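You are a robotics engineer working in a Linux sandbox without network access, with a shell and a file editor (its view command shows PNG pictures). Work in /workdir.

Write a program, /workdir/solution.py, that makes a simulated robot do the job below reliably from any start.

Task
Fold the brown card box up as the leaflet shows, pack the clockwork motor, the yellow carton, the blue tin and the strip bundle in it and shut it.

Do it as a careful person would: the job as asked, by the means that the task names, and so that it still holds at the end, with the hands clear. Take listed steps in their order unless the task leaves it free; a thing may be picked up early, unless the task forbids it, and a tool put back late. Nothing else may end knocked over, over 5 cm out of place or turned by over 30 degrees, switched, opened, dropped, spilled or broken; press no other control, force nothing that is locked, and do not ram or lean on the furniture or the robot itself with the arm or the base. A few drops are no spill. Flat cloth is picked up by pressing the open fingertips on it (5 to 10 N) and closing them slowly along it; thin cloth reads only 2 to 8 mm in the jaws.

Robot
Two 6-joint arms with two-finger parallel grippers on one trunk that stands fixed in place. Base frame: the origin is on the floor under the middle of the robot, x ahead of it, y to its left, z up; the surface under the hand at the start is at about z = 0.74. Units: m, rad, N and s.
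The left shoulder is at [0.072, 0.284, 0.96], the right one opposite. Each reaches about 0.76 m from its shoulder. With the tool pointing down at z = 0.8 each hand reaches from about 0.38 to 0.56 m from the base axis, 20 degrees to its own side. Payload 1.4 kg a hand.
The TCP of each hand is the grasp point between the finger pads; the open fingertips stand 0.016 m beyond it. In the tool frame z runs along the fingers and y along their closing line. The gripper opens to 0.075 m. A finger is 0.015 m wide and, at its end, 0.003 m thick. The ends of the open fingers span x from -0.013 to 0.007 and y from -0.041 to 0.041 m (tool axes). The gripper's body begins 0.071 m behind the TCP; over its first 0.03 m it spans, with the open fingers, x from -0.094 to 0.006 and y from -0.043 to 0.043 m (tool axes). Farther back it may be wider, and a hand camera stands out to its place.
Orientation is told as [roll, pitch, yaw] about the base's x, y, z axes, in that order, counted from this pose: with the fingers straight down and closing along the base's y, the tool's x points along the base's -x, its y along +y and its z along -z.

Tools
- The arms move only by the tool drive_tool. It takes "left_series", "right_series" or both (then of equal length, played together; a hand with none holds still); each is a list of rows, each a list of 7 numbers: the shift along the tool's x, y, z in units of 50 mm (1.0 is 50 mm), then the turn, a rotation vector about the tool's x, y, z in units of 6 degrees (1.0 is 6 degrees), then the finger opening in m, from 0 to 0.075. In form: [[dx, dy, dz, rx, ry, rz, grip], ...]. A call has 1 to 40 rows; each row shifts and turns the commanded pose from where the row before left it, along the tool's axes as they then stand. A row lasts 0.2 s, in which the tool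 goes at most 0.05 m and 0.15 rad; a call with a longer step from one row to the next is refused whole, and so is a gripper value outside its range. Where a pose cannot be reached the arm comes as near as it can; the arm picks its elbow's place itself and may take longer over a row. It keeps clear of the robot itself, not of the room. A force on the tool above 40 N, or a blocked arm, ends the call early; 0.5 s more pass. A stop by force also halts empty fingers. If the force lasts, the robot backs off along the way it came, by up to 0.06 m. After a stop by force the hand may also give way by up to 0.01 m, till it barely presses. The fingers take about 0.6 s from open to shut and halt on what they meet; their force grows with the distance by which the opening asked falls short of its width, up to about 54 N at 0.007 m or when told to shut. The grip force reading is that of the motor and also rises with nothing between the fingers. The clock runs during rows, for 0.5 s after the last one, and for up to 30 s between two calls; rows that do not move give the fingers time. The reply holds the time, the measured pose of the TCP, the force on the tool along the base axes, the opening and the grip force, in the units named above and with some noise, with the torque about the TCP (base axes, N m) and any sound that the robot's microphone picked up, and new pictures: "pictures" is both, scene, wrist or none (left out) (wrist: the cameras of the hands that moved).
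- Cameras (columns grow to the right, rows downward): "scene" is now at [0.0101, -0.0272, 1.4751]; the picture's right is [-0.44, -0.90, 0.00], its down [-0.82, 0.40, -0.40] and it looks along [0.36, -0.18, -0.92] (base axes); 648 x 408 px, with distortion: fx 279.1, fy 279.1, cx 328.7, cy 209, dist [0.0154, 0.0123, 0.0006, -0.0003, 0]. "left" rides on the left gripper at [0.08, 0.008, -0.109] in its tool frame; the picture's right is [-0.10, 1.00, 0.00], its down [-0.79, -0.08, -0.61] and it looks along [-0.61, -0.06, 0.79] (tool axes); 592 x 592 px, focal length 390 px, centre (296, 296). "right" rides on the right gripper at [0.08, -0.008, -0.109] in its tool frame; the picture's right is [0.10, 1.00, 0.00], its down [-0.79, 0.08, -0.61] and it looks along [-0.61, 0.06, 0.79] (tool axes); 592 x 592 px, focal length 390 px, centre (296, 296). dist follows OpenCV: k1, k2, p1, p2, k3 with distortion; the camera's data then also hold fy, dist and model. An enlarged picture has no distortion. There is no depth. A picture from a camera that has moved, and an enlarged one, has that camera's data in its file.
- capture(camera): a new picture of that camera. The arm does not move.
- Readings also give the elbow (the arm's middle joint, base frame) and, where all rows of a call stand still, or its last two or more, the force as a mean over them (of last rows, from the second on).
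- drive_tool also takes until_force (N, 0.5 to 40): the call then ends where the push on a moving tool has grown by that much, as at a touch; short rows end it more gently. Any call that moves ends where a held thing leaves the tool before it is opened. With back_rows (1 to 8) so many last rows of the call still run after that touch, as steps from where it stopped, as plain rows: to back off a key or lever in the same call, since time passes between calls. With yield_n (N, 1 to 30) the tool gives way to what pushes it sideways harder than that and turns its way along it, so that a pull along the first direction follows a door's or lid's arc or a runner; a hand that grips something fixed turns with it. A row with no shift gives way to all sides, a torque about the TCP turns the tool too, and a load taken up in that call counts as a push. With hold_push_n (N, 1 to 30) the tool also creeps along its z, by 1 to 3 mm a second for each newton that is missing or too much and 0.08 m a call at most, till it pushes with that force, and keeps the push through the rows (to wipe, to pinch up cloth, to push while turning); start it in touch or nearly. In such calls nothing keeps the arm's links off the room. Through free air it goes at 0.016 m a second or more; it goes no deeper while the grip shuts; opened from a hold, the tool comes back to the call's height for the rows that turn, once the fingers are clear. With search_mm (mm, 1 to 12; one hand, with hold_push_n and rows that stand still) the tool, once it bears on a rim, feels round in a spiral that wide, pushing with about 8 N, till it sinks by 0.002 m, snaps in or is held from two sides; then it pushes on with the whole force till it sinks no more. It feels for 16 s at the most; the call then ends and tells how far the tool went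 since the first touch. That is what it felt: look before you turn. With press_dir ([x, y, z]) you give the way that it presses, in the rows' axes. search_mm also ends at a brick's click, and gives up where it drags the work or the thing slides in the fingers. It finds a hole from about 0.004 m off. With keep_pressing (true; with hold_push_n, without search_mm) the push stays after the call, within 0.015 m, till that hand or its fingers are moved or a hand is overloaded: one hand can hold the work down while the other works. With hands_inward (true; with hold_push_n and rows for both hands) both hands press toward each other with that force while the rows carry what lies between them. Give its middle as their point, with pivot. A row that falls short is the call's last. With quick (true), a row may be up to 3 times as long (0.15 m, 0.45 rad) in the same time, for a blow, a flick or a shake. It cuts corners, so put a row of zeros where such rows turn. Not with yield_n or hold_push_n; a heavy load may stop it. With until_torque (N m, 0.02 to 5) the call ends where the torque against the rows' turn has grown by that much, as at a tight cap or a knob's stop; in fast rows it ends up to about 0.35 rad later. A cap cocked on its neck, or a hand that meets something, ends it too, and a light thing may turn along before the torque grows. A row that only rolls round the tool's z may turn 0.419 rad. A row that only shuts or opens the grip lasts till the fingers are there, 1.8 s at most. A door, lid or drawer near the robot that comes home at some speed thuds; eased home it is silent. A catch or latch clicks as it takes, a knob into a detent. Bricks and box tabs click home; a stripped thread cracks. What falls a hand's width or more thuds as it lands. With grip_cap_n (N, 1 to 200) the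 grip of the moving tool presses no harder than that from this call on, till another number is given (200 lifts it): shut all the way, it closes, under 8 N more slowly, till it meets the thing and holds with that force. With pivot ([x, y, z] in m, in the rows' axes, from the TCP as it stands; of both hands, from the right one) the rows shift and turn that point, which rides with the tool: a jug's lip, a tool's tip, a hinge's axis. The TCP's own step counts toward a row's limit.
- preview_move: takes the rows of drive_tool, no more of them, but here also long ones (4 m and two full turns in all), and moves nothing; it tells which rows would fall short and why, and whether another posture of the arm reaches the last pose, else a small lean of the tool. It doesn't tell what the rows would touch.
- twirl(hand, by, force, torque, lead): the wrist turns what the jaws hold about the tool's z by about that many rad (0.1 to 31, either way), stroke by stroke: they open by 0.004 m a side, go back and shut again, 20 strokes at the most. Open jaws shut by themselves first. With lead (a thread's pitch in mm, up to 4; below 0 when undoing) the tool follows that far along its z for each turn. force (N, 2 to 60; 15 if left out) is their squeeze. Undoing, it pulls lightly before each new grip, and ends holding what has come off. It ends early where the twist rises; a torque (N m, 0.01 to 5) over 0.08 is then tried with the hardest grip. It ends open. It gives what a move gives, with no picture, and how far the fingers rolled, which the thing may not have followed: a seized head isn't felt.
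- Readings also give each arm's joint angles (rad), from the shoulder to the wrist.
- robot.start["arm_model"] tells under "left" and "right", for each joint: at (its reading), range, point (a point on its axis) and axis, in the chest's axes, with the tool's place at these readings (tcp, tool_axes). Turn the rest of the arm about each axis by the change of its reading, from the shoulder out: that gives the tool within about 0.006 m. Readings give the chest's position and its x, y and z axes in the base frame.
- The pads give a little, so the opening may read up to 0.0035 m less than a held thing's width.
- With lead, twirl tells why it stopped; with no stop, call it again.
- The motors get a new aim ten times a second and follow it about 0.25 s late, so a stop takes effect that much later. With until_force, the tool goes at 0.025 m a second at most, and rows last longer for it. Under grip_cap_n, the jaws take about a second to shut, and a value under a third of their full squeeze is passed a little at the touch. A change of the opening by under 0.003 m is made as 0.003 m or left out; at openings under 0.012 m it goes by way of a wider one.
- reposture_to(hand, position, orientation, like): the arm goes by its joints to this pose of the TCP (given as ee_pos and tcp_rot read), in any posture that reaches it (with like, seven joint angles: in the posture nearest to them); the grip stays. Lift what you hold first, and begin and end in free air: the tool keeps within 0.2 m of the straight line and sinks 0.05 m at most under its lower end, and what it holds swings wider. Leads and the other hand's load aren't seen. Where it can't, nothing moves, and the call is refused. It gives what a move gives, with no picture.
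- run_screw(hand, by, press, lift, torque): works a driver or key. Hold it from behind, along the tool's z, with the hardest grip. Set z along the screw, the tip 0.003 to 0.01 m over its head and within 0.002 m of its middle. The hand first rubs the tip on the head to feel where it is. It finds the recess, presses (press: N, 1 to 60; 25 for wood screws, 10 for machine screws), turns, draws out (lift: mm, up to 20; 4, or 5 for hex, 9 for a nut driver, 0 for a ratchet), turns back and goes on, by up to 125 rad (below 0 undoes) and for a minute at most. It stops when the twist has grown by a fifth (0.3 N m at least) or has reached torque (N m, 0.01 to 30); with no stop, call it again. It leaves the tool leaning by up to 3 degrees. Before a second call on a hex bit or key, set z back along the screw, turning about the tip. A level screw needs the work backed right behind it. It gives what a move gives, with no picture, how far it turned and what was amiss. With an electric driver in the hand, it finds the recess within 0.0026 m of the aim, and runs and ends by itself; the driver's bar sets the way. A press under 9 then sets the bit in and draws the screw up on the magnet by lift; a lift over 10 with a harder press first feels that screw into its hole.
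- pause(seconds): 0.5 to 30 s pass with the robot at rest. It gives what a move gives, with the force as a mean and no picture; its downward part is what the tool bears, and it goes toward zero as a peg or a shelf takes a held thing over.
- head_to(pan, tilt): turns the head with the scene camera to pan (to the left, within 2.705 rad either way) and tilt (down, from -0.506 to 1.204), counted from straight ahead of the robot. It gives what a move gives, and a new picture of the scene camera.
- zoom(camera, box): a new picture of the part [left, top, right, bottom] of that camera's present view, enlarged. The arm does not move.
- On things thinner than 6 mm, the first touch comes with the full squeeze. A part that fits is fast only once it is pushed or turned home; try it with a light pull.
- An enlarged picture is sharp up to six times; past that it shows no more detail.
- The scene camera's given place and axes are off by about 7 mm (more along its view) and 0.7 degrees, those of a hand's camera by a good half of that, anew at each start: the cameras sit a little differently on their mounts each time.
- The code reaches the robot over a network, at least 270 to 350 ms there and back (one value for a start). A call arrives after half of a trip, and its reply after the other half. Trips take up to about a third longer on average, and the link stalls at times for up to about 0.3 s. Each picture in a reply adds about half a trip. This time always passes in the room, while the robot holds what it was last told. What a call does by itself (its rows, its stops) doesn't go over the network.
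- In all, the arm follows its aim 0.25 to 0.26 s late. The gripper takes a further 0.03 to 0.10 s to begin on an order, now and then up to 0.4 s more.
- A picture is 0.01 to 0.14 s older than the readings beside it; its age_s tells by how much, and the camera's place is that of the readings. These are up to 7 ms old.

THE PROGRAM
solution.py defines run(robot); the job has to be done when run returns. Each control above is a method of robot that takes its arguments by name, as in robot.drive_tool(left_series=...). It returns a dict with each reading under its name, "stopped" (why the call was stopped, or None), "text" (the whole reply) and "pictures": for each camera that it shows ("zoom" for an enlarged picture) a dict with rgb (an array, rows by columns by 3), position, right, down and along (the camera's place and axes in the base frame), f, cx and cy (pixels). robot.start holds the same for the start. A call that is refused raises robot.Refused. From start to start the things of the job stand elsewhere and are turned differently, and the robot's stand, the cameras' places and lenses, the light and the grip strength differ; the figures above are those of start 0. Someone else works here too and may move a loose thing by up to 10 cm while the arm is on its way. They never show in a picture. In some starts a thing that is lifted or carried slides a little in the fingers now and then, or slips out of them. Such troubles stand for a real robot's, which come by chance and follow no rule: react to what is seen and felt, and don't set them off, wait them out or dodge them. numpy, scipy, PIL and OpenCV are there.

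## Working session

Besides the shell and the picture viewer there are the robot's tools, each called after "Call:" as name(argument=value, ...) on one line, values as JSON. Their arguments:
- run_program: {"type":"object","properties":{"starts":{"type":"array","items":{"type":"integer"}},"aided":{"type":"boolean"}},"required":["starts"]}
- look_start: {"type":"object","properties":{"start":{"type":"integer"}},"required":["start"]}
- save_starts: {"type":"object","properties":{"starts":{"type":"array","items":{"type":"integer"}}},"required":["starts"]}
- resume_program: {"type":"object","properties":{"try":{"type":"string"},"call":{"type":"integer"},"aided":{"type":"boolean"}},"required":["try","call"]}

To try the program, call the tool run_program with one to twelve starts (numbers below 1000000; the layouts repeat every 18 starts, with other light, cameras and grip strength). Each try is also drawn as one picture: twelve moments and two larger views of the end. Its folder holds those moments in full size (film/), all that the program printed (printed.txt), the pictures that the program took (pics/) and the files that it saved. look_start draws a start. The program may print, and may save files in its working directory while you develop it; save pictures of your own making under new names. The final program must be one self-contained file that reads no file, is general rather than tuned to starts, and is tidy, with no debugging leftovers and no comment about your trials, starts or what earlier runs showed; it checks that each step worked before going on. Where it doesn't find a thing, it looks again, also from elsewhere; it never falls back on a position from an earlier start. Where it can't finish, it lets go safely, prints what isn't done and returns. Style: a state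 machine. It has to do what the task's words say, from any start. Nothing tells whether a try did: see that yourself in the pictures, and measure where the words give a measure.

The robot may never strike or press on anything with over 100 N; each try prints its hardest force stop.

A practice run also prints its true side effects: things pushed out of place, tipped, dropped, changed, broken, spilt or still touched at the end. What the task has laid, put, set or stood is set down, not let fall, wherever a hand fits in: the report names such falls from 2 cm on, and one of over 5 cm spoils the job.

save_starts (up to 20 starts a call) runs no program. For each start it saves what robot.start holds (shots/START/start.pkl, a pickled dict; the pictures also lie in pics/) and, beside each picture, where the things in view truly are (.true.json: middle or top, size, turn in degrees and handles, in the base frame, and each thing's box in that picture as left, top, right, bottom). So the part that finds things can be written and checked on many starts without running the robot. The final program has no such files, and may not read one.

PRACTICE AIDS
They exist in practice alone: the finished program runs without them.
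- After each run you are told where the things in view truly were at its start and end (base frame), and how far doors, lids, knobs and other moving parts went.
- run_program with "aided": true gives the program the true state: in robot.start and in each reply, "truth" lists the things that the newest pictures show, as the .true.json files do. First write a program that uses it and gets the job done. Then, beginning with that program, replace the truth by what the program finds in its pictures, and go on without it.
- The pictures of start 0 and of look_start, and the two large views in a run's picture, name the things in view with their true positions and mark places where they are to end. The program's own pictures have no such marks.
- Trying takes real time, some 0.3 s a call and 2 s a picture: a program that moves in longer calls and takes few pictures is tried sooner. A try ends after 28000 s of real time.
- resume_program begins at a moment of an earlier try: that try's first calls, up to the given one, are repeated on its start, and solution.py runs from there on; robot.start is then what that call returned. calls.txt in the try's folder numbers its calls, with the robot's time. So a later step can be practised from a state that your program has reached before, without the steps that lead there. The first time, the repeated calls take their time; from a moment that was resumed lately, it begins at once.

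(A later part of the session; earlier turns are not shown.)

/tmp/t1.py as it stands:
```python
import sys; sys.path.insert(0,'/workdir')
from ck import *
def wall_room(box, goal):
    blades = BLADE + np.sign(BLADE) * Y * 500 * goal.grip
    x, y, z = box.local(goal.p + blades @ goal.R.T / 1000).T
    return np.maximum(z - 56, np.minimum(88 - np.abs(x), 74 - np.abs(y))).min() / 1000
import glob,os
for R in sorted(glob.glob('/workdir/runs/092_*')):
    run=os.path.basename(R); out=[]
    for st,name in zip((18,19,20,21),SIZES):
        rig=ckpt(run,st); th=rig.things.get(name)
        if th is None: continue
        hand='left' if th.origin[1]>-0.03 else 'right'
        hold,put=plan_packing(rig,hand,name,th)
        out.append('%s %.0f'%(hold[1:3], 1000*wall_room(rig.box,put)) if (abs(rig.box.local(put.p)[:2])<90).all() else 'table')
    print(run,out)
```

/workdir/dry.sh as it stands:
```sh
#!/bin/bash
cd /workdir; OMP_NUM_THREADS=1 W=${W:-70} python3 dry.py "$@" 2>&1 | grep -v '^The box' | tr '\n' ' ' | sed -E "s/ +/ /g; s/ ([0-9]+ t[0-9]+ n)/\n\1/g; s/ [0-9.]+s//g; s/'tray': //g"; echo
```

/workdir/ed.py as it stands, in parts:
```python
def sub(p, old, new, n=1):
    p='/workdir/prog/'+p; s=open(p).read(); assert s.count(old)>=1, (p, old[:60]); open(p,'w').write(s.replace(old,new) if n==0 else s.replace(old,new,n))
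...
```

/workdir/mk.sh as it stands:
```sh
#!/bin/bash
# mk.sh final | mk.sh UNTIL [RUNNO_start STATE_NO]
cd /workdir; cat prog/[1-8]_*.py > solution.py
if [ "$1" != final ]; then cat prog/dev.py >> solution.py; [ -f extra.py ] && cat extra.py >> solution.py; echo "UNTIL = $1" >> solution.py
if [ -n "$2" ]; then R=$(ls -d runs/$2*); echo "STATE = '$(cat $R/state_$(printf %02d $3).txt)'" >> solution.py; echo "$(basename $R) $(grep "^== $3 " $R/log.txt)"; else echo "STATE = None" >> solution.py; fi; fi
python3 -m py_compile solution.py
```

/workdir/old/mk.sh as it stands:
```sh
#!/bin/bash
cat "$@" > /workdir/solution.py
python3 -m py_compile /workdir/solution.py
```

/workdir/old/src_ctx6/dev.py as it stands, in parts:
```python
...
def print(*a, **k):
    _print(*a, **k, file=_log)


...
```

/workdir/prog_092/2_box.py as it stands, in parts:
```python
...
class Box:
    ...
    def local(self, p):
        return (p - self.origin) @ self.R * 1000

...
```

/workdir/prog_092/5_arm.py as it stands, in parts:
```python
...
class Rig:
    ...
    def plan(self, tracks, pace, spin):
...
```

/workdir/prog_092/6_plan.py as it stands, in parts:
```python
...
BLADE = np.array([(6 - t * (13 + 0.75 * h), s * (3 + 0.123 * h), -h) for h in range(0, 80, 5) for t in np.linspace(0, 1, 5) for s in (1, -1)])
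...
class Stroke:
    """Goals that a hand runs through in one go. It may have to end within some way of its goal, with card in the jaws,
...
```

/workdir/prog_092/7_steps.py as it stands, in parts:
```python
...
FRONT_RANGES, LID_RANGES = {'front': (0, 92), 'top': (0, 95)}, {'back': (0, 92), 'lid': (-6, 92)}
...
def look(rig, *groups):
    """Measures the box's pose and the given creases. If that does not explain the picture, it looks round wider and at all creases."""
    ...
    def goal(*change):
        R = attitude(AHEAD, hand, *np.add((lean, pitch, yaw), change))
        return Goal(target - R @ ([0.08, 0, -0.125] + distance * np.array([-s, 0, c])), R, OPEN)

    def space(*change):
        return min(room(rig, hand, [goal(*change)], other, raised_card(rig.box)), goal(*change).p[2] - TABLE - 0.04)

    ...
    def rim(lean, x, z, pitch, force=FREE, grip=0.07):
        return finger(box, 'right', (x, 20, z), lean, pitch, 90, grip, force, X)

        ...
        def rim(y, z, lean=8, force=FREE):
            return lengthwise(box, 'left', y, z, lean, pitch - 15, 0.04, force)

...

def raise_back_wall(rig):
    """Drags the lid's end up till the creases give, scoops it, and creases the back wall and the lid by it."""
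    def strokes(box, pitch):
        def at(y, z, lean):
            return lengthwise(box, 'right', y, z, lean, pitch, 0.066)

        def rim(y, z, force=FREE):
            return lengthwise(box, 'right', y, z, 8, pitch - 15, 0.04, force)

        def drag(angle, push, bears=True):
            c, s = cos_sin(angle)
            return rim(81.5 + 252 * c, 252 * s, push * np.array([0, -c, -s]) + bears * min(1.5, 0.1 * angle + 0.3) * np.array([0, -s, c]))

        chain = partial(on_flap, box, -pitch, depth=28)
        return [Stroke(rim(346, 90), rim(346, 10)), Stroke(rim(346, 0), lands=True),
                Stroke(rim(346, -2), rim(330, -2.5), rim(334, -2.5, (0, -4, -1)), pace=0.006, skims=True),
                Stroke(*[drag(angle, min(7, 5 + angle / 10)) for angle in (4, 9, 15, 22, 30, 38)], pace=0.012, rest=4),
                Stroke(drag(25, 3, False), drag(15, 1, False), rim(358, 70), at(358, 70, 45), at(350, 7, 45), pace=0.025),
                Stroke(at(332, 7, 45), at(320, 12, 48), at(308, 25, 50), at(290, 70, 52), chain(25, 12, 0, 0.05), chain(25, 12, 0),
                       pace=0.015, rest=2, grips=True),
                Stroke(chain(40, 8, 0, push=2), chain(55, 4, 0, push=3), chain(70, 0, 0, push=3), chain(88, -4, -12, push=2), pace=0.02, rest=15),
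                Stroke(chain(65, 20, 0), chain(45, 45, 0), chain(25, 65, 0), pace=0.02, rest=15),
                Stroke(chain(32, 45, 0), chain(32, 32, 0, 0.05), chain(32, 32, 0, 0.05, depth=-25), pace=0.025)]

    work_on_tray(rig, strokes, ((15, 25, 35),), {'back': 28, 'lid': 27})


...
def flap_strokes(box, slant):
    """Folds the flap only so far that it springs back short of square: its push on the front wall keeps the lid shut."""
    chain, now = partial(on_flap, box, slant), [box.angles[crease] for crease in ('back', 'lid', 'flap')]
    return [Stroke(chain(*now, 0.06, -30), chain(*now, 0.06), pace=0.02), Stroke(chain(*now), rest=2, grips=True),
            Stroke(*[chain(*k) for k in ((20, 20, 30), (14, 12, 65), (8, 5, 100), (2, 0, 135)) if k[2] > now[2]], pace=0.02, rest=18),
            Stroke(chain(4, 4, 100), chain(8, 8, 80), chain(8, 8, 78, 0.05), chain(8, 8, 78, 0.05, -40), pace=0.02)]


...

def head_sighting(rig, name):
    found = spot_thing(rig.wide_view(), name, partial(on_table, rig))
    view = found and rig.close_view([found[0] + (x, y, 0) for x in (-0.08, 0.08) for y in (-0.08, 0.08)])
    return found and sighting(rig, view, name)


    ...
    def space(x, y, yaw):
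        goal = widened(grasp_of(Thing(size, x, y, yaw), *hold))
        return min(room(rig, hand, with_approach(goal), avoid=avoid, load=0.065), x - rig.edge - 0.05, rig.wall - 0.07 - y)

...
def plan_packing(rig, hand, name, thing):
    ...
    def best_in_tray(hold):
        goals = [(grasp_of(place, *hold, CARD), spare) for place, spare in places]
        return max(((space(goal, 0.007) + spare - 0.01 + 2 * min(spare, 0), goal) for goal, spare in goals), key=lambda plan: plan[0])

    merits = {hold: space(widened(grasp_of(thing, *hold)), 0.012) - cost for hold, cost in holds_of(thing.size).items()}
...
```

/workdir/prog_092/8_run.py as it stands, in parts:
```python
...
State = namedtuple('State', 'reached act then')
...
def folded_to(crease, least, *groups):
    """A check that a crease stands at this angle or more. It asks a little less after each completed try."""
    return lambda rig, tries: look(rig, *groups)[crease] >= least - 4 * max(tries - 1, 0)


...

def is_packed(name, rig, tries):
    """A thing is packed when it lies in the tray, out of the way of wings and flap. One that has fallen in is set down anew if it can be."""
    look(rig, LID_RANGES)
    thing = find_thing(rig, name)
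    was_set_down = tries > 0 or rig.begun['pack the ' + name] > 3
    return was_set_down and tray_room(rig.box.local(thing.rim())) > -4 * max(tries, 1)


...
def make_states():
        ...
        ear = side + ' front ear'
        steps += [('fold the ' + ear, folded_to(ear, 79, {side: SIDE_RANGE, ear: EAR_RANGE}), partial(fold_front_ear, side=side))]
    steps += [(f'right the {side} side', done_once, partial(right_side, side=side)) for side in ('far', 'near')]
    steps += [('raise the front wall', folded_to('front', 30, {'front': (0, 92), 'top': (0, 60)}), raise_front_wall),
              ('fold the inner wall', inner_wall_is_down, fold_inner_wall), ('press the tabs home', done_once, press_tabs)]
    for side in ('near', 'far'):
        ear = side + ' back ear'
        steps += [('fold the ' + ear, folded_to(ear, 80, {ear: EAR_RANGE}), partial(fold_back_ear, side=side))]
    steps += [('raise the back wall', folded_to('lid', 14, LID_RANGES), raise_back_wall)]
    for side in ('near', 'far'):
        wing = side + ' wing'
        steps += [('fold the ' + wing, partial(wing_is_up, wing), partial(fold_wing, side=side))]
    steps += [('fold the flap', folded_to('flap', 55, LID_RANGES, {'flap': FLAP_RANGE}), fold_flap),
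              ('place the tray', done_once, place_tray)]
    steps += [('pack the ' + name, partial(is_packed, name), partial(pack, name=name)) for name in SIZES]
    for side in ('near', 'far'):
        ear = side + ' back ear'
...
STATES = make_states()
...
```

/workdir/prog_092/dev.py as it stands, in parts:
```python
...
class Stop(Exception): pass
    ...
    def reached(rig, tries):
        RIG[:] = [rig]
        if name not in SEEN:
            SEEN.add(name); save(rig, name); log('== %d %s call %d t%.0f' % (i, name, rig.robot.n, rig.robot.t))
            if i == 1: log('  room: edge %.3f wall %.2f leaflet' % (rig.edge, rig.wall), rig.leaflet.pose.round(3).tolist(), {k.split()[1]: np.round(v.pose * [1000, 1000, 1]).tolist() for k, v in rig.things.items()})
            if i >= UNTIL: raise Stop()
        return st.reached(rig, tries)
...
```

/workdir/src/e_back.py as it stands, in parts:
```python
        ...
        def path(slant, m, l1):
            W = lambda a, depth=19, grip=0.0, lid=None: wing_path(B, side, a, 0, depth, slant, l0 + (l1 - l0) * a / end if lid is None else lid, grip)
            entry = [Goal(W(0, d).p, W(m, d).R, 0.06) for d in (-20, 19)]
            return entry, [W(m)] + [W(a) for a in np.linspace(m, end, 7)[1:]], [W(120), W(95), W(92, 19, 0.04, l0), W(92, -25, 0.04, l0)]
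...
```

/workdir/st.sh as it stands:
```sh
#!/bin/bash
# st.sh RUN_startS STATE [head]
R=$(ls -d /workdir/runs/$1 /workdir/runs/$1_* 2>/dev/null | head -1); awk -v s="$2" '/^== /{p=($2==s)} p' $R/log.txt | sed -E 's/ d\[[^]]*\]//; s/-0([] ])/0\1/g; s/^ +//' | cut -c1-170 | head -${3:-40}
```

```bash
cd /workdir && cat > /tmp/e1.py <<'E'
import sys; sys.path.insert(0,'/workdir')
from ed import *
sub('7_steps.py', '''def head_sighting(rig, name):''', '''def wall_room(box, goal):
    """The room (m) that fingers reaching into the tray have to its walls."""
    blades = BLADE / 1000 + np.sign(BLADE) * Y * goal.grip / 2
    x, y, z = box.local(goal.p + blades @ goal.R.T).T
    return np.maximum(z - 56, np.minimum(88 - np.abs(x), 74 - np.abs(y))).min() / 1000


def head_sighting(rig, name):''')
sub('7_steps.py', '''        return max(((space(goal, 0.007) + spare - 0.01 + 2 * min(spare, 0), goal) for goal, spare in goals), key=lambda plan: plan[0])
''', '''        return max(((space(goal, 0.007) + spare - 0.01 + 2 * min(spare, wall_room(rig.box, goal), 0), goal) for goal, spare in goals),
                   key=lambda plan: plan[0])
''')
sub('8_run.py', '''def is_packed(name''', '''def back_wall_is_creased(rig, tries):
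    angles = look(rig, LID_RANGES)
    return tries > 0 and angles['back'] + angles['lid'] > 44 - 4 * tries


def is_packed(name''')
sub('8_run.py', "folded_to('lid', 14, LID_RANGES)", "back_wall_is_creased")
sub('7_steps.py', '''def raise_back_wall(rig):
    """Drags the lid's end up till the creases give, scoops it, and creases the back wall and the lid by it."""
    def strokes(box, pitch):
''', '''def take_flap(box, slant, depth=18):
    at = partial(on_flap, box, slant, *[box.angles[crease] for crease in ('back', 'lid', 'flap')])
    return [Stroke(at(0.06, -30), at(0.06, depth), pace=0.02), Stroke(at(0, depth), rest=2, grips=True)]


def raise_back_wall(rig):
    """Drags the lid's end up till the creases give, scoops it, and creases the back wall and the lid by it."""
    def scoop(box, pitch):
''')
sub('7_steps.py', '''        chain = partial(on_flap, box, -pitch, depth=28)
        return [Stroke(rim(346, 90)''', '''        jaws = partial(on_flap, box, -pitch, 25, 12, 0, depth=28)
        return [Stroke(rim(346, 90)''')
sub('7_steps.py', '''                Stroke(at(332, 7, 45), at(320, 12, 48), at(308, 25, 50), at(290, 70, 52), chain(25, 12, 0, 0.05), chain(25, 12, 0),
                       pace=0.015, rest=2, grips=True),
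                Stroke(chain(40''', '''                Stroke(at(332, 7, 45), at(320, 12, 48), at(308, 25, 50), at(290, 70, 52), jaws(0.05), jaws(), pace=0.015, rest=2, grips=True)]

    def strokes(box, pitch):
        chain = partial(on_flap, box, -pitch, depth=28)
        return [*(scoop(box, pitch) if box.angles['back'] + box.angles['lid'] < 25 else take_flap(box, -pitch, 28)),
                Stroke(chain(40''')
sub('7_steps.py', '''    chain, now = partial(on_flap, box, slant), [box.angles[crease] for crease in ('back', 'lid', 'flap')]
    return [Stroke(chain(*now, 0.06, -30), chain(*now, 0.06), pace=0.02), Stroke(chain(*now), rest=2, grips=True),
            Stroke(*[chain(*k) for k in ((20, 20, 30), (14, 12, 65), (8, 5, 100), (2, 0, 135)) if k[2] > now[2]], pace=0.02, rest=18),
''', '''    chain = partial(on_flap, box, slant)
    return [*take_flap(box, slant),
            Stroke(*[chain(*k) for k in ((20, 20, 30), (14, 12, 65), (8, 5, 100), (2, 0, 135)) if k[2] > box.angles['flap']], pace=0.02, rest=18),
''')
E
python3 /tmp/e1.py && python3 /tmp/t1.py; cat > extra.py <<'E'
_st = STATES['raise the back wall']
STATES['raise the back wall'] = State(lambda rig, tries: _st.reached(rig, tries) and tries > 1, _st.act, _st.then)
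E
./mk.sh 14 092_start100 13
```

```text
092_start100 ['(-24, -8) 13', '(-8, 0) 7', '(-8, 0) 5', '(-16, 0) 19']
092_start103 ['(8, 0) 7', '(-8, -8) 10', '(0, 0) 3', 'table']
092_start104 ['(-32, 8) 5', '(-32, 8) 8', '(0, 0) 10', '(-8, 0) 15']
092_start106 ['(0, 0) 7', '(-16, 0) 7', '(0, 0) 10', 'table']
092_start107 ['(0, 0) 7', '(-8, -8) 10', '(0, 0) 0', '(-24, 0) 20']
092_start90 ['(16, 0) 5', '(-16, -8) 13', '(8, 0) 1', '(-24, 0) 23']
092_start92 ['(-32, 8) 5', '(-40, -8) 1', '(-8, 0) 5', '(-8, 0) 12']
092_start94 ['(0, 0) 7', '(-24, 0) 7', '(0, 0) 16', '(-16, 0) 15']
092_start95 ['(-32, 0) 6', '(-16, 0) 7', '(0, 0) 0', '(-8, 0) 12']
092_start96 ['(-16, 0) 7', '(-24, 0) 7', '(0, 0) 10', '(-8, 0) 19']
092_start97 ['(-24, 0) 7', '(-40, 0) 5', '(0, 0) 15', '(-16, 0) 23']
092_start98 ['(0, 0) 7', '(-8, 0) 7', '(-8, 0) 5', '(8, 0) 28']
092_start100 == 13 raise the back wall call 285 t676
```

Call:
resume_program(try="092_start100", call=285, aided=true)

```text
start 100: the program ran to its end; ended at 785 s after 45 calls; force stops 0; side effects: none; picture: runs/093_start100/film.png
truly, at the start (base frame, m): brown card box middle [0.378, -0.038, 0.741], turned 150.0 degrees; clockwork motor middle [0.601, -0.448, 0.751], turned 62.0 degrees; brown card box inside top [0.377, -0.04, 0.743], turned 150.0 degrees; yellow carton middle [0.556, 0.203, 0.751], turned 27.0 degrees; blue tin middle [0.401, 0.221, 0.751], turned 126.0 degrees; strip bundle middle [0.484, -0.512, 0.748], turned -113.0 degrees; brown card box right side middle [0.274, 0.021, 0.741], turned to 0.0 degrees (shut 90.0, open 0.0); brown card box lid middle [0.273, -0.224, 0.741], turned to -0.0 degrees (shut 90.0, open 0.0); brown card box right front ear middle [0.328, 0.114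, 0.741], turned to -0.0 degrees (shut 90.0, open 0.0); brown card box left lid wing middle [0.365, -0.28, 0.741], turned to 0.0 degrees (shut 90.0, open 0.0); brown card box right back ear middle [0.221, -0.073, 0.741], turned to 0.0 degrees (shut 90.0, open 0.0); brown card box back wall middle [0.324, -0.133, 0.741], turned to -0.0 degrees (shut 90.0, open 0.0); brown card box lid flap middle [0.224, -0.31, 0.741], turned to 0.0 degrees (shut 90.0, open 0.0); brown card box left back ear middle [0.428, -0.19, 0.741], turned to 0.0 degrees (shut 90.0, open 0.0); brown card box front wall middle [0.432, 0.057, 0.741], turned to -0.0 degrees (shut 90.0, open 0.0); brown card box right lid wing middle [0.177, -0.173, 0.741], turned to 0.0 degrees (shut 90.0, open 0.0)
truly, at the end (base frame, m): brown card box middle [0.419, -0.054, 0.741], turned 175.0 degrees; clockwork motor middle [0.601, -0.448, 0.751], turned 62.0 degrees; brown card box inside top [0.419, -0.056, 0.743], turned 175.0 degrees; yellow carton middle [0.556, 0.203, 0.751], turned 27.0 degrees; blue tin middle [0.401, 0.221, 0.751], turned 126.0 degrees; strip bundle middle [0.484, -0.512, 0.748], turned -113.0 degrees; brown card box lid flap middle [0.399, -0.29, 0.905], turned to -2.5 degrees (shut 90.0, open 0.0); brown card box right lid wing middle [0.296, -0.224, 0.829], turned to 0.0 degrees (shut 90.0, open 0.0); brown card box lid middle [0.404, -0.231, 0.826], turned to 29.3 degrees (shut 90.0, open 0.0); brown card box left lid wing middle [0.512, -0.241, 0.829], turned to 1.2 degrees (shut 90.0, open 0.0); brown card box back wall middle [0.41, -0.161, 0.753], turned to 24.3 degrees (shut 90.0, open 0.0); brown card box right back ear middle [0.35, -0.127, 0.769], turned to 90.5 degrees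 (shut 90.0, open 0.0); brown card box wall top middle [0.425, 0.024, 0.797], turned to 87.6 degrees (shut 90.0, open 0.0); brown card box right front ear middle [0.363, 0.029, 0.769], turned to 89.6 degrees (shut 90.0, open 0.0); brown card box front wall middle [0.426, 0.027, 0.769], turned to 89.5 degrees (shut 90.0, open 0.0); brown card box left back ear middle [0.475, -0.135, 0.769], turned to 93.8 degrees (shut 90.0, open 0.0)
truly, parts that move: brown card box right side turns from 90 (shut) to 0 (open) degrees: 0 at the start, -0.1 to 147 on the way, 89.2 at the end; brown card box lid turns from 90 (shut) to 0 (open) degrees: -0 at the start, -1.5 to 60.6 on the way, 29.3 at the end; brown card box right front ear turns from 90 (shut) to 0 (open) degrees: -0 at the start, -27.9 to 152.2 on the way, 89.6 at the end; brown card box left lid wing turns from 90 (shut) to 0 (open) degrees: 0 at the start, 0 to 1.4 on the way, 1.2 at the end; brown card box right back ear turns from 90 (shut) to 0 (open) degrees: 0 at the start, -27.9 to 157.3 on the way, 90.5 at the end; brown card box back wall turns from 90 (shut) to 0 (open) degrees: -0 at the start, -0 to 24.9 on the way, 24.3 at the end; brown card box lid flap turns from 90 (shut) to 0 (open) degrees: 0 at the start, -16.6 to 5 on the way, -2.5 at the end; brown card box left back ear turns from 90 (shut) to 0 (open) degrees: 0 at the start, -28.8 to 162.7 on the way, 93.8 at the end
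```

```bash
cd /workdir && ./st.sh 093_start100 13 80 | tail -36; grep -h "back wall turns" -r runs/092_start103/*.txt | head -2
```

```text
. 298 r[-2 328 1]e[-2 2 4]F[0 0 -4]o40.0 | 1 -1 0 
bias right 2.7
. 299 r[-2 316 3]e[-2 2 3]F[0 -4 -2]o40.3 | 1 -1 0 
. 300 r[-1 253 155]e[-1 -7 -3]F[0 -5 -1]o40.3 | 1 -1 0 LID37 FL5
. 301 r[-3 331 31]e[2 3 0]F[-1 -1 -1]o65.8 | 1 -1 0 LID12 FL1
. 302 r[4 269 123]e[2 1 -5]F[0 0 1]o2.1 | 1 -1 0/1 LID26 FL-2
. 303 r[6 115 225]e[3 10 0]F[-1 -2 1]o2.1 | 1 0 0/2 LID28 FL-15
. 304 r[5 134 201]e[2 3 6]F[-1 -1 -3]o2.1 | 1 0 0 LID58 FL2
. 305 r[5 228 227]e[2 1 -4]F[0 0 1]o49.5 | 1 0 0 LID27 FL-1
~ 306 r[53 392 285]e[-3 -1 -5]F[1 0 2]o49.5 | 1 0 0 BW24
s r 3 1 -5 -> 1 1 -3
. 308 l[13 -78 97]e[0 0 -4]F[0 0 1]o34.6 | 1 0 0 
~ 309 l[121 -396 290]e[-2 0 0]F[0 0 0]o34.6 | 1 0 0 
s l 2 -1 0 -> 2 1 0
look 311 [419. -54. 175.] BW20 LID31 m0 | 1 0 0 BW24 LID26
choose make_room [15] 70 0.1s
choose arrange [15] 70 0.1s
choose arrange [15] 65 0.0s
~ 312 l[15 -80 111]e[2 -1 1]F[0 0 -1]o51.0 | 1 0 0 
. 313 l[12 -79 77]e[0 -1 3]F[0 0 -1]o51.0 | 1 0 0 
. 315 l[12 -78 23]e[-1 0 2]F[0 0 -1]o51.0 | 1 0 0 
. 316 l[13 -78 23]e[0 0 1]F[0 0 -1]o8.6 | 0 -1 0 
. 317 l[10 -76 23]e[-3 2 2]F[0 0 -16]o8.6 | 0 -1 0 
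look 318 [419. -53. 175.]  m0 | 0 0 0 
~ 319 r[2 278 202]e[-1 1 4]F[0 -1 -1]o58.5 | 0 0 0 
. 320 r[2 240 152]e[-1 0 -1]F[0 0 0]o58.5 | 0 0 0 
. 321 r[3 241 152]e[0 0 -1]F[0 0 0]o2.1 | 0 0 0 FL1
. 322 r[5 114 222]e[2 9 -3]F[0 -1 2]o2.1 | 0 0 0/2 LID32 FL-17
. 323 r[5 134 197]e[2 2 2]F[0 0 -1]o2.1 | 0 1 0 LID61 FL1
. 324 r[4 228 232]e[1 1 0]F[0 0 0]o50.1 | -1 1 0 LID30 FL-2
~ 325 r[56 391 287]e[0 -2 -3]F[0 0 1]o50.1 | -1 1 0 
s r 0 2 -3 -> 1 1 -2
. 327 l[16 -80 97]e[3 -2 -4]F[0 0 1]o34.7 | -1 1 0 
~ 328 l[122 -395 291]e[-1 1 1]F[0 0 -1]o34.7 | -1 1 0 
s l 1 -1 1 -> 1 0 -0
look 330 [420. -53. 175.] BW26 LID27 m1 | 0 0 0 BW24 LID29
```

```bash
cd /workdir && rm extra.py && ./dry.sh 2>&1 | tail -25; ./mk.sh final; python3 -m pyflakes solution.py 2>&1 | head; wc solution.py; python3 - <<'E'
import ast,re
src=open('/workdir/solution.py').read(); t=ast.parse(src)
names=[n.name for n in ast.walk(t) if isinstance(n,(ast.FunctionDef,ast.ClassDef))]+[x.id for n in t.body if isinstance(n,ast.Assign) for tg in n.targets for x in ast.walk(tg) if isinstance(x,ast.Name)]
print([n for n in set(names) if len(re.findall(r'\b'+n+r'\b',src))<2])
print(max(len(l) for l in src.split('\n')))
E
```

```text
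0 t692 n258 {} 14:!EXC Traceback (most recent call last):
1 t695 n253 {} 14:!EXC Traceback (most recent call last):
2 t691 n253 {} 14:!EXC Traceback (most recent call last):
3 t718 n263 {} 13T[0.43, 0.035, 170, 15] 25 14:!EXC Traceback (most recent call last):
4 t680 n252 {} 13T[0.43, 0.14, 170, 25] 25 14:!EXC Traceback (most recent call last):
5 t664 n246 {} 14:!EXC Traceback (most recent call last):
6 t665 n246 {} 14:!EXC Traceback (most recent call last):
7 t664 n244 {} 14:!EXC Traceback (most recent call last):
8 t666 n246 {} 14:!EXC Traceback (most recent call last):
9 t664 n246 {} 14:!EXC Traceback (most recent call last):
10 t676 n246 {} 14:!EXC Traceback (most recent call last):
11 t663 n244 {} 14:!EXC Traceback (most recent call last):
12 t659 n244 {} 14:!EXC Traceback (most recent call last):
13 t730 n270 {} 5:!arrange:lleaf@1 [38, 20, 50] -1 14:!EXC Traceback (most recent call last):
14 t693 n253 {} 14:!EXC Traceback (most recent call last):
15 t664 n244 {} 14:!EXC Traceback (most recent call last):
16 t729 n270 {} 9:!! {lbody: -4} call 183 14:!EXC Traceback (most recent call last):
17 t663 n245 {} 14:!EXC Traceback (most recent call last): 
python3.13: No module named pyflakes
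  2227  14065 108715 solution.py
['run']
148
```

```bash
cd /workdir && cat dry.sh; grep -n "flap_strokes\|raise_back\|def \|lambda" dry*.py | head -50
```

```text
#!/bin/bash
cd /workdir; OMP_NUM_THREADS=1 W=${W:-70} python3 dry.py "$@" 2>&1 | grep -v '^The box' | tr '\n' ' ' | sed -E "s/ +/ /g; s/ ([0-9]+ t[0-9]+ n)/\n\1/g; s/ [0-9.]+s//g; s/'tray': //g"; echo
4:def one(s):
12:        def __getattr__(self, name):
13:            def f(**k):
28:    G['look'] = lambda rig, *g: rig.box.angles; G['log'] = log; G['check_unmoved'] = lambda rig: None
29:    G['find_thing'] = lambda rig, n: rig.things[n]; G['Rig'].hand_view = lambda *a: None; G['Arm'].true_view = lambda *a: None
30:    G['measure_thing'] = lambda v, n, z, p, b: (rig.things[n], 1.0); G['save'] = G['note_things'] = G['Rig'].wide_view = lambda *a: None
32:    def plan(rig, hand, name, thing): r = pp(rig, hand, name, thing); cur[:] = name, G['PLACE'][0]; return r
33:    def set_down(*a): sd(*a); rig.things[cur[0]] = cur[1]
36:    def checked(self, tracks, pace, spin):
```

```bash
cd /workdir && W=900 ./dry.sh 0; sed -n 36,70p dry.py
```

```text
    def checked(self, tracks, pace, spin):
        rows = P(self, tracks, pace, spin); worst = {}
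        n = len(next(iter(rows.values())))
        for k in range(0, n, 2):
            at = {h: rows[h][k] if h in rows else self.arms[h].goal for h in G['HANDS']}; C = {}
            for h, g in at.items():
                q = self.arms[h].joints_for(g); C[h] = G['capsules'](h, q, g.grip)
                if h not in rows: continue
                lies = G['capsules'](h, G['ik'](h, g.p, g.R)[0], g.grip); m, r = G['beads'](lies[2:])
                lim = np.minimum(q - G['Q_LOW'], G['Q_HIGH'] - q)
                for key, v in (('J%d' % (lim.argmin() + 1), 0.15 * lim.min()), ('reach', 0.15 * G['ik'](h, g.p, g.R)[1] + 0.001), ('body', G['body_clearance'](C[h]) + 0.004), ('leaf', (G['leaflet_distance'](self, m) - r).min()), ('wall', self.wall + .02 - (m[:, 1] + r).max())):
                    worst[h[0] + key] = min(worst.get(h[0] + key, 1), v)
            worst['gap'] = min(worst.get('gap', 1), G['clearance'](C['left'], C['right']) - 0.003)
        bad = {k: round(v * 1000) for k, v in worst.items() if v < 0}
        if bad: log('  !!', bad, 'call', self.robot.n + 1)
        return rows
    G['Rig'].plan = checked
    for h in G['HANDS']: G['park'](rig, h)
    try: G['work'](rig, 'raise the near side')
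    except Exception:
        import traceback; log('  !EXC', traceback.format_exc()[-700:])
    out = []; state = ''; poses = {}
    for l in open('log.txt'):
        if l.startswith('=='): state = l.split()[1]
        elif '!' in l[:4] and ('make_room' not in l or '[0.' in l): out.append(state + ':' + ' '.join(l.split()).replace("'", '').replace('choose ', '')[:int(os.environ.get('W', 110))])
        elif 'make_room' in l and '[0.' in l: out.append(state + 'T' + l.split('make_room')[1].strip())
    return '%d t%.0f n%d %s\n   ' % (s, rig.robot.t, rig.robot.n, poses) + '\n   '.join(out)
if __name__ == '__main__':
    from multiprocessing import Pool
    with Pool(2) as p:
        for r in p.imap(one, [int(a) for a in sys.argv[1:]] or range(18)): print(r)
```

```bash
cd /workdir && ./mk.sh 99 && ./dry.sh 2>&1 | tail -20; ./mk.sh final; tail -5 solution.py
```

```text
0 t1022 n385 {} 14T[0.37, 0.035, 175, 8, 30, 70] 6 14T[0.37, 0.035, 175, 8, 30, 70] 6 15T[0.37, 0.1, 155, 8, 0, 55] 25 16T[0.37, 0.035, 170, -5] 25
1 t1020 n380 {} 14T[0.43, 0.035, 170, 8, 30, 55] 25 15T[0.43, 0.035, 155, 8, 0, 55] 25 17T[0.43, 0.035, 170, 12, 0] 25
2 t1014 n380 {} 14T[0.43, 0.035, 170, 8, 30, 55] 25 15T[0.43, 0.035, 155, 8, 0, 55] 25 17T[0.43, 0.035, 170, 12, 0] 25 19:!pack left [ 690. 99. -100.] (90, -48, -8, 0) to -39 -32 170 spare 6/2
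3 t1025 n382 {} 13T[0.43, 0.035, 170, 15] 25 15T[0.43, 0.035, 155, 8, 0, 55] 25 17T[0.43, 0.035, 170, 12, 0] 25
4 t976 n363 {} 13T[0.43, 0.14, 170, 25] 25 17T[0.43, 0.07, 165, 12, 0] 17
5 t987 n373 {} 14T[0.43, 0.035, 170, 8, 30, 55] 25 15T[0.43, 0.035, 155, 8, 0, 55] 25 17T[0.43, 0.035, 170, 12, 0] 25
6 t987 n373 {} 14T[0.43, 0.035, 170, 8, 30, 55] 25 15T[0.43, 0.035, 155, 8, 0, 55] 25 17T[0.43, 0.035, 170, 12, 0] 25
7 t988 n371 {} 14T[0.43, 0.035, 170, 8, 30, 55] 25 15T[0.43, 0.035, 155, 8, 0, 55] 25 17T[0.43, 0.035, 170, 12, 0] 25
8 t989 n373 {} 14T[0.43, 0.035, 170, 8, 30, 55] 25 15T[0.43, 0.035, 155, 8, 0, 55] 25 17T[0.43, 0.035, 170, 12, 0] 25
9 t995 n373 {} 14T[0.43, 0.035, 170, 8, 30, 55] 25 15T[0.43, 0.035, 155, 8, 0, 55] 25 17T[0.43, 0.035, 170, 12, 0] 25
10 t1005 n373 {} 14T[0.43, 0.035, 170, 8, 30, 55] 25 15T[0.43, 0.035, 155, 8, 0, 55] 25 17T[0.43, 0.035, 170, 12, 0] 25
11 t982 n371 {} 14T[0.43, 0.035, 170, 8, 30, 55] 25 15T[0.43, 0.035, 155, 8, 0, 55] 25 17T[0.43, 0.035, 170, 12, 0] 25
12 t985 n371 {} 14T[0.43, 0.035, 170, 8, 30, 55] 25 15T[0.43, 0.035, 155, 8, 0, 55] 25 17T[0.43, 0.035, 170, 12, 0] 25
13 t1049 n397 {} 5:!arrange:lleaf@1 [38, 20, 50] -1 14T[0.43, 0.035, 170, 8, 30, 70] 12 15T[0.43, 0.035, 155, 8, 0, 55] 25 17T[0.43, 0.035, 170, 12, 0] 25
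14 t1021 n380 {} 14T[0.43, 0.035, 170, 8, 30, 55] 25 15T[0.43, 0.035, 155, 8, 0, 55] 25 17T[0.43, 0.035, 170, 12, 0] 25
15 t982 n363 {} 15T[0.43, 0.035, 155, 8, 0, 55] 25 17T[0.41, 0.07, 170, 12, 0] 16
16 t1050 n397 {} 9:!! {lbody: -4} call 183 14T[0.43, 0.1, 170, 8, 30, 55] 24 15T[0.43, 0.035, 155, 8, 0, 55] 25 17T[0.43, 0.035, 170, 12, 0] 25
17 t988 n372 {} 14T[0.43, 0.035, 170, 8, 30, 55] 25 15T[0.43, 0.035, 155, 8, 0, 55] 25 17T[0.43, 0.035, 170, 12, 0] 25 
        print('Not done: ' + ', '.join(names[names.index(name):]) + '.')


def run(robot):
    work(Rig(robot), 'survey')
```

Call:
run_program(starts=[108,109,110,111,113,116,117,119,120,121,123,124])

```text
start 108: the program ran to its end; ended at 1261 s after 537 calls; force stops 0; side effects: none; picture: runs/094_start108/film.png
truly, at the start (base frame, m): brown card box middle [0.297, -0.152, 0.741], turned -154.0 degrees; clockwork motor middle [0.271, -0.538, 0.751], turned 14.0 degrees; brown card box inside top [0.298, -0.154, 0.743], turned -154.0 degrees; yellow carton middle [0.513, 0.089, 0.751], turned 65.0 degrees; blue tin middle [0.27, 0.194, 0.751], turned 128.0 degrees; strip bundle middle [0.391, -0.526, 0.748], turned 58.0 degrees; brown card box lid middle [0.389, -0.345, 0.741], turned to 0.0 degrees (shut 90.0, open 0.0); brown card box right lid wing middle [0.293, -0.395, 0.741], turned to 0.0 degrees (shut 90.0, open 0.0); brown card box back wall middle [0.344, -0.251, 0.741], turned to -0.0 degrees (shut 90.0, open 0.0); brown card box lid flap middle [0.432, -0.434, 0.741], turned to 0.0 degrees (shut 90.0, open 0.0); brown card box right back ear middle [0.236, -0.301, 0.741], turned to 0.0 degrees (shut 90.0, open 0.0); brown card box left lid wing middle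 [0.488, -0.301, 0.741], turned to 0.0 degrees (shut 90.0, open 0.0); brown card box left back ear middle [0.451, -0.198, 0.741], turned to 0.0 degrees (shut 90.0, open 0.0); brown card box right side middle [0.189, -0.204, 0.741], turned to 0.0 degrees (shut 90.0, open 0.0); leaflet middle [0.65, -0.301, 0.873], turned -95.0 degrees; brown card box left side middle [0.405, -0.101, 0.741], turned to 0.0 degrees (shut 90.0, open 0.0)
truly, at the end (base frame, m): blue tin middle [0.383, -0.035, 0.754], turned -48.0 degrees; brown card box wall top middle [0.422, 0.011, 0.797], turned to 82.9 degrees (shut 90.0, open 0.0); brown card box back wall middle [0.393, -0.147, 0.769], turned to 87.9 degrees (shut 90.0, open 0.0); brown card box front wall middle [0.422, 0.014, 0.769], turned to 89.5 degrees (shut 90.0, open 0.0); leaflet middle [0.651, -0.301, 0.873], turned -95.0 degrees; brown card box inner wall middle [0.421, 0.007, 0.77], turned to 96.3 degrees (shut 90.0, open 0.0); brown card box lid flap middle [0.42, 0.003, 0.767], turned to 85.2 degrees (shut 90.0, open 0.0); brown card box right side middle [0.317, -0.05, 0.769], turned to 89.7 degrees (shut 90.0, open 0.0)
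truly, parts that move: brown card box lid turns from 90 (shut) to 0 (open) degrees: 0 at the start, -2.2 to 94.6 on the way, 94.6 at the end; brown card box right lid wing turns from 90 (shut) to 0 (open) degrees: 0 at the start, 0 to 154.5 on the way, 91.9 at the end; brown card box back wall turns from 90 (shut) to 0 (open) degrees: -0 at the start, -0 to 90.5 on the way, 87.9 at the end; brown card box lid flap turns from 90 (shut) to 0 (open) degrees: 0 at the start, -20.5 to 133.8 on the way, 85.2 at the end; brown card box right back ear turns from 90 (shut) to 0 (open) degrees: 0 at the start, -32.9 to 157 on the way, 89.5 at the end; brown card box left lid wing turns from 90 (shut) to 0 (open) degrees: 0 at the start, 0 to 156.3 on the way, 92.9 at the end; brown card box left back ear turns from 90 (shut) to 0 (open) degrees: 0 at the start, -27.9 to 159.9 on the way, 89.5 at the end; brown card box right side turns from 90 (shut) to 0 (open) degrees: 0 at the start, 0 to 148.3 on the way, 89.7 at the end
The box is folded, packed and shut.

start 109: the program ran to its end; ended at 1237 s after 521 calls; force stops 0; side effects: none; picture: runs/094_start109/film.png
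truly, at the start (base frame, m): brown card box middle [0.48, 0.066, 0.741], turned -151.0 degrees; clockwork motor middle [0.619, -0.383, 0.751], turned -99.0 degrees; brown card box inside top [0.481, 0.065, 0.743], turned -151.0 degrees; yellow carton middle [0.379, 0.463, 0.751], turned 79.0 degrees; blue tin middle [0.398, 0.375, 0.751], turned 35.0 degrees; strip bundle middle [0.5, -0.328, 0.748], turned -72.0 degrees; brown card box right front ear middle [0.323, 0.102, 0.741], turned to -0.0 degrees (shut 90.0, open 0.0); brown card box inner wall middle [0.396, 0.215, 0.741], turned to -0.0 degrees (shut 90.0, open 0.0); brown card box wall top middle [0.411, 0.188, 0.741], turned to -0.0 degrees (shut 90.0, open 0.0); brown card box right back ear middle [0.429, -0.086, 0.741], turned to 0.0 degrees (shut 90.0, open 0.0); brown card box front wall middle [0.426, 0.162, 0.741], turned to -0.0 degrees (shut 90.0, open 0.0); brown card box right side middle [0.376, 0.008, 0.741], turned to 0.0 degrees (shut 90.0, open 0.0); brown card box right lid wing middle [0.492, -0.176, 0.741], turned to 0.0 degrees (shut 90.0, open 0.0); brown card box back wall middle [0.534, -0.029, 0.741], turned to -0.0 degrees (shut 90.0, open 0.0); brown card box left front ear middle [0.531, 0.219, 0.741], turned to -0.0 degrees (shut 90.0, open 0.0); brown card box lid middle [0.585, -0.119, 0.741], turned to 0.0 degrees (shut 90.0, open 0.0)
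truly, at the end (base frame, m): brown card box middle [0.433, 0.041, 0.741], turned 170.0 degrees; clockwork motor middle [0.39, 0.012, 0.754], turned -9.0 degrees; blue tin middle [0.468, 0.07, 0.754], turned -59.0 degrees; brown card box wall top middle [0.446, 0.118, 0.797], turned to 86.9 degrees (shut 90.0, open 0.0); brown card box front wall middle [0.447, 0.122, 0.769], turned to 89.5 degrees (shut 90.0, open 0.0); brown card box inner wall middle [0.446, 0.115, 0.77], turned to 92.3 degrees (shut 90.0, open 0.0); brown card box lid flap middle [0.445, 0.11, 0.767], turned to 85.6 degrees (shut 90.0, open 0.0); brown card box right side middle [0.343, 0.057, 0.769], turned to 89.8 degrees (shut 90.0, open 0.0); brown card box right lid wing middle [0.347, 0.052, 0.772], turned to 92.3 degrees (shut 90.0, open 0.0); brown card box lid middle [0.432, 0.034, 0.793], turned to 94.3 degrees (shut 90.0, open 0.0)
truly, parts that move: brown card box right front ear turns from 90 (shut) to 0 (open) degrees: -0 at the start, -30.1 to 155.3 on the way, 89.6 at the end; brown card box inner wall turns from 90 (shut) to 0 (open) degrees: -0 at the start, -0 to 101.4 on the way, 92.3 at the end; brown card box wall top turns from 90 (shut) to 0 (open) degrees: -0 at the start, -0.1 to 97.3 on the way, 86.9 at the end; brown card box right back ear turns from 90 (shut) to 0 (open) degrees: 0 at the start, -30 to 161.8 on the way, 93.1 at the end; brown card box front wall turns from 90 (shut) to 0 (open) degrees: -0 at the start, -0 to 90.7 on the way, 89.5 at the end; brown card box right side turns from 90 (shut) to 0 (open) degrees: 0 at the start, 0 to 147.6 on the way, 89.8 at the end; brown card box right lid wing turns from 90 (shut) to 0 (open) degrees: 0 at the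 start, 0 to 154.9 on the way, 92.3 at the end; brown card box back wall turns from 90 (shut) to 0 (open) degrees: -0 at the start, -0 to 90.6 on the way, 88 at the end
The box is folded, packed and shut.

start 110: the program ran to its end; ended at 1247 s after 525 calls; force stops 0; side effects: none; picture: runs/094_start110/film.png
truly, at the start (base frame, m): brown card box middle [0.449, -0.075, 0.741], turned -172.0 degrees; brown card box inside top [0.449, -0.077, 0.743], turned -172.0 degrees; yellow carton middle [0.69, 0.099, 0.751], turned -100.0 degrees; blue tin middle [0.521, 0.272, 0.751], turned 71.0 degrees; strip bundle middle [0.493, -0.555, 0.748], turned -41.0 degrees; brown card box right back ear middle [0.346, -0.198, 0.741], turned to 0.0 degrees (shut 90.0, open 0.0); brown card box right lid wing middle [0.372, -0.305, 0.741], turned to 0.0 degrees (shut 90.0, open 0.0); brown card box right side middle [0.331, -0.092, 0.741], turned to 0.0 degrees (shut 90.0, open 0.0); brown card box right front ear middle [0.316, 0.015, 0.741], turned to -0.0 degrees (shut 90.0, open 0.0); brown card box back wall middle [0.465, -0.183, 0.741], turned to -0.0 degrees (shut 90.0, open 0.0); brown card box lid middle [0.479, -0.286, 0.741], turned to 0.0 degrees (shut 90.0, open 0.0); brown card box wall top middle [0.43, 0.064, 0.741], turned to -0.0 degrees (shut 90.0, open 0.0); brown card box inner wall middle [0.425, 0.094, 0.741], turned to -0.0 degrees (shut 90.0, open 0.0); brown card box front wall middle [0.434, 0.033, 0.741], turned to -0.0 degrees (shut 90.0, open 0.0); brown card box lid flap middle [0.493, -0.385, 0.741], turned to 0.0 degrees (shut 90.0, open 0.0); brown card box left lid wing middle [0.587, -0.274, 0.741],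 turned to 0.0 degrees (shut 90.0, open 0.0)
truly, at the end (base frame, m): brown card box middle [0.431, 0.044, 0.741], turned 171.0 degrees; blue tin middle [0.46, 0.006, 0.754], turned 21.0 degrees; brown card box wall top middle [0.444, 0.122, 0.797], turned to 84.9 degrees (shut 90.0, open 0.0); brown card box front wall middle [0.444, 0.125, 0.769], turned to 89.5 degrees (shut 90.0, open 0.0); brown card box inner wall middle [0.443, 0.118, 0.77], turned to 94.3 degrees (shut 90.0, open 0.0); brown card box lid flap middle [0.442, 0.113, 0.767], turned to 85.3 degrees (shut 90.0, open 0.0); brown card box right side middle [0.34, 0.059, 0.769], turned to 89.7 degrees (shut 90.0, open 0.0); brown card box right lid wing middle [0.345, 0.054, 0.772], turned to 92.0 degrees (shut 90.0, open 0.0); brown card box lid middle [0.43, 0.037, 0.793], turned to 94.6 degrees (shut 90.0, open 0.0); brown card box right back ear middle [0.357, -0.023, 0.769], turned to 90.4 degrees (shut 90.0, open 0.0); brown card box left lid wing middle [0.515, 0.026, 0.772], turned to 92.6 degrees (shut 90.0, open 0.0); brown card box left side middle [0.521, 0.029, 0.769], turned to 89.7 degrees (shut 90.0, open 0.0); brown card box back wall middle [0.418, -0.037, 0.769], turned to 87.9 degrees (shut 90.0, open 0.0)
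truly, parts that move: brown card box right back ear turns from 90 (shut) to 0 (open) degrees: 0 at the start, -29.1 to 158.3 on the way, 90.4 at the end; brown card box right lid wing turns from 90 (shut) to 0 (open) degrees: 0 at the start, 0 to 154.5 on the way, 92 at the end; brown card box right side turns from 90 (shut) to 0 (open) degrees: 0 at the start, 0 to 147.3 on the way, 89.7 at the end; brown card box right front ear turns from 90 (shut) to 0 (open) degrees: -0 at the start, -29.2 to 152.2 on the way, 89.6 at the end; brown card box back wall turns from 90 (shut) to 0 (open) degrees: -0 at the start, -0 to 90.5 on the way, 87.9 at the end; brown card box lid turns from 90 (shut) to 0 (open) degrees: 0 at the start, -1.3 to 94.6 on the way, 94.6 at the end; brown card box wall top turns from 90 (shut) to 0 (open) degrees: -0 at the start, -0.1 to 97.6 on the way, 84.9 at the end; brown card box inner wall turns from 90 (shut) to 0 (open) degrees: -0 at the start, -0 to 109.8 on the way, 94.3 at the end
The box is folded, packed and shut.

start 111: the program ran to its end; ended at 1207 s after 524 calls; force stops 0; side effects: none; picture: runs/094_start111/film.png
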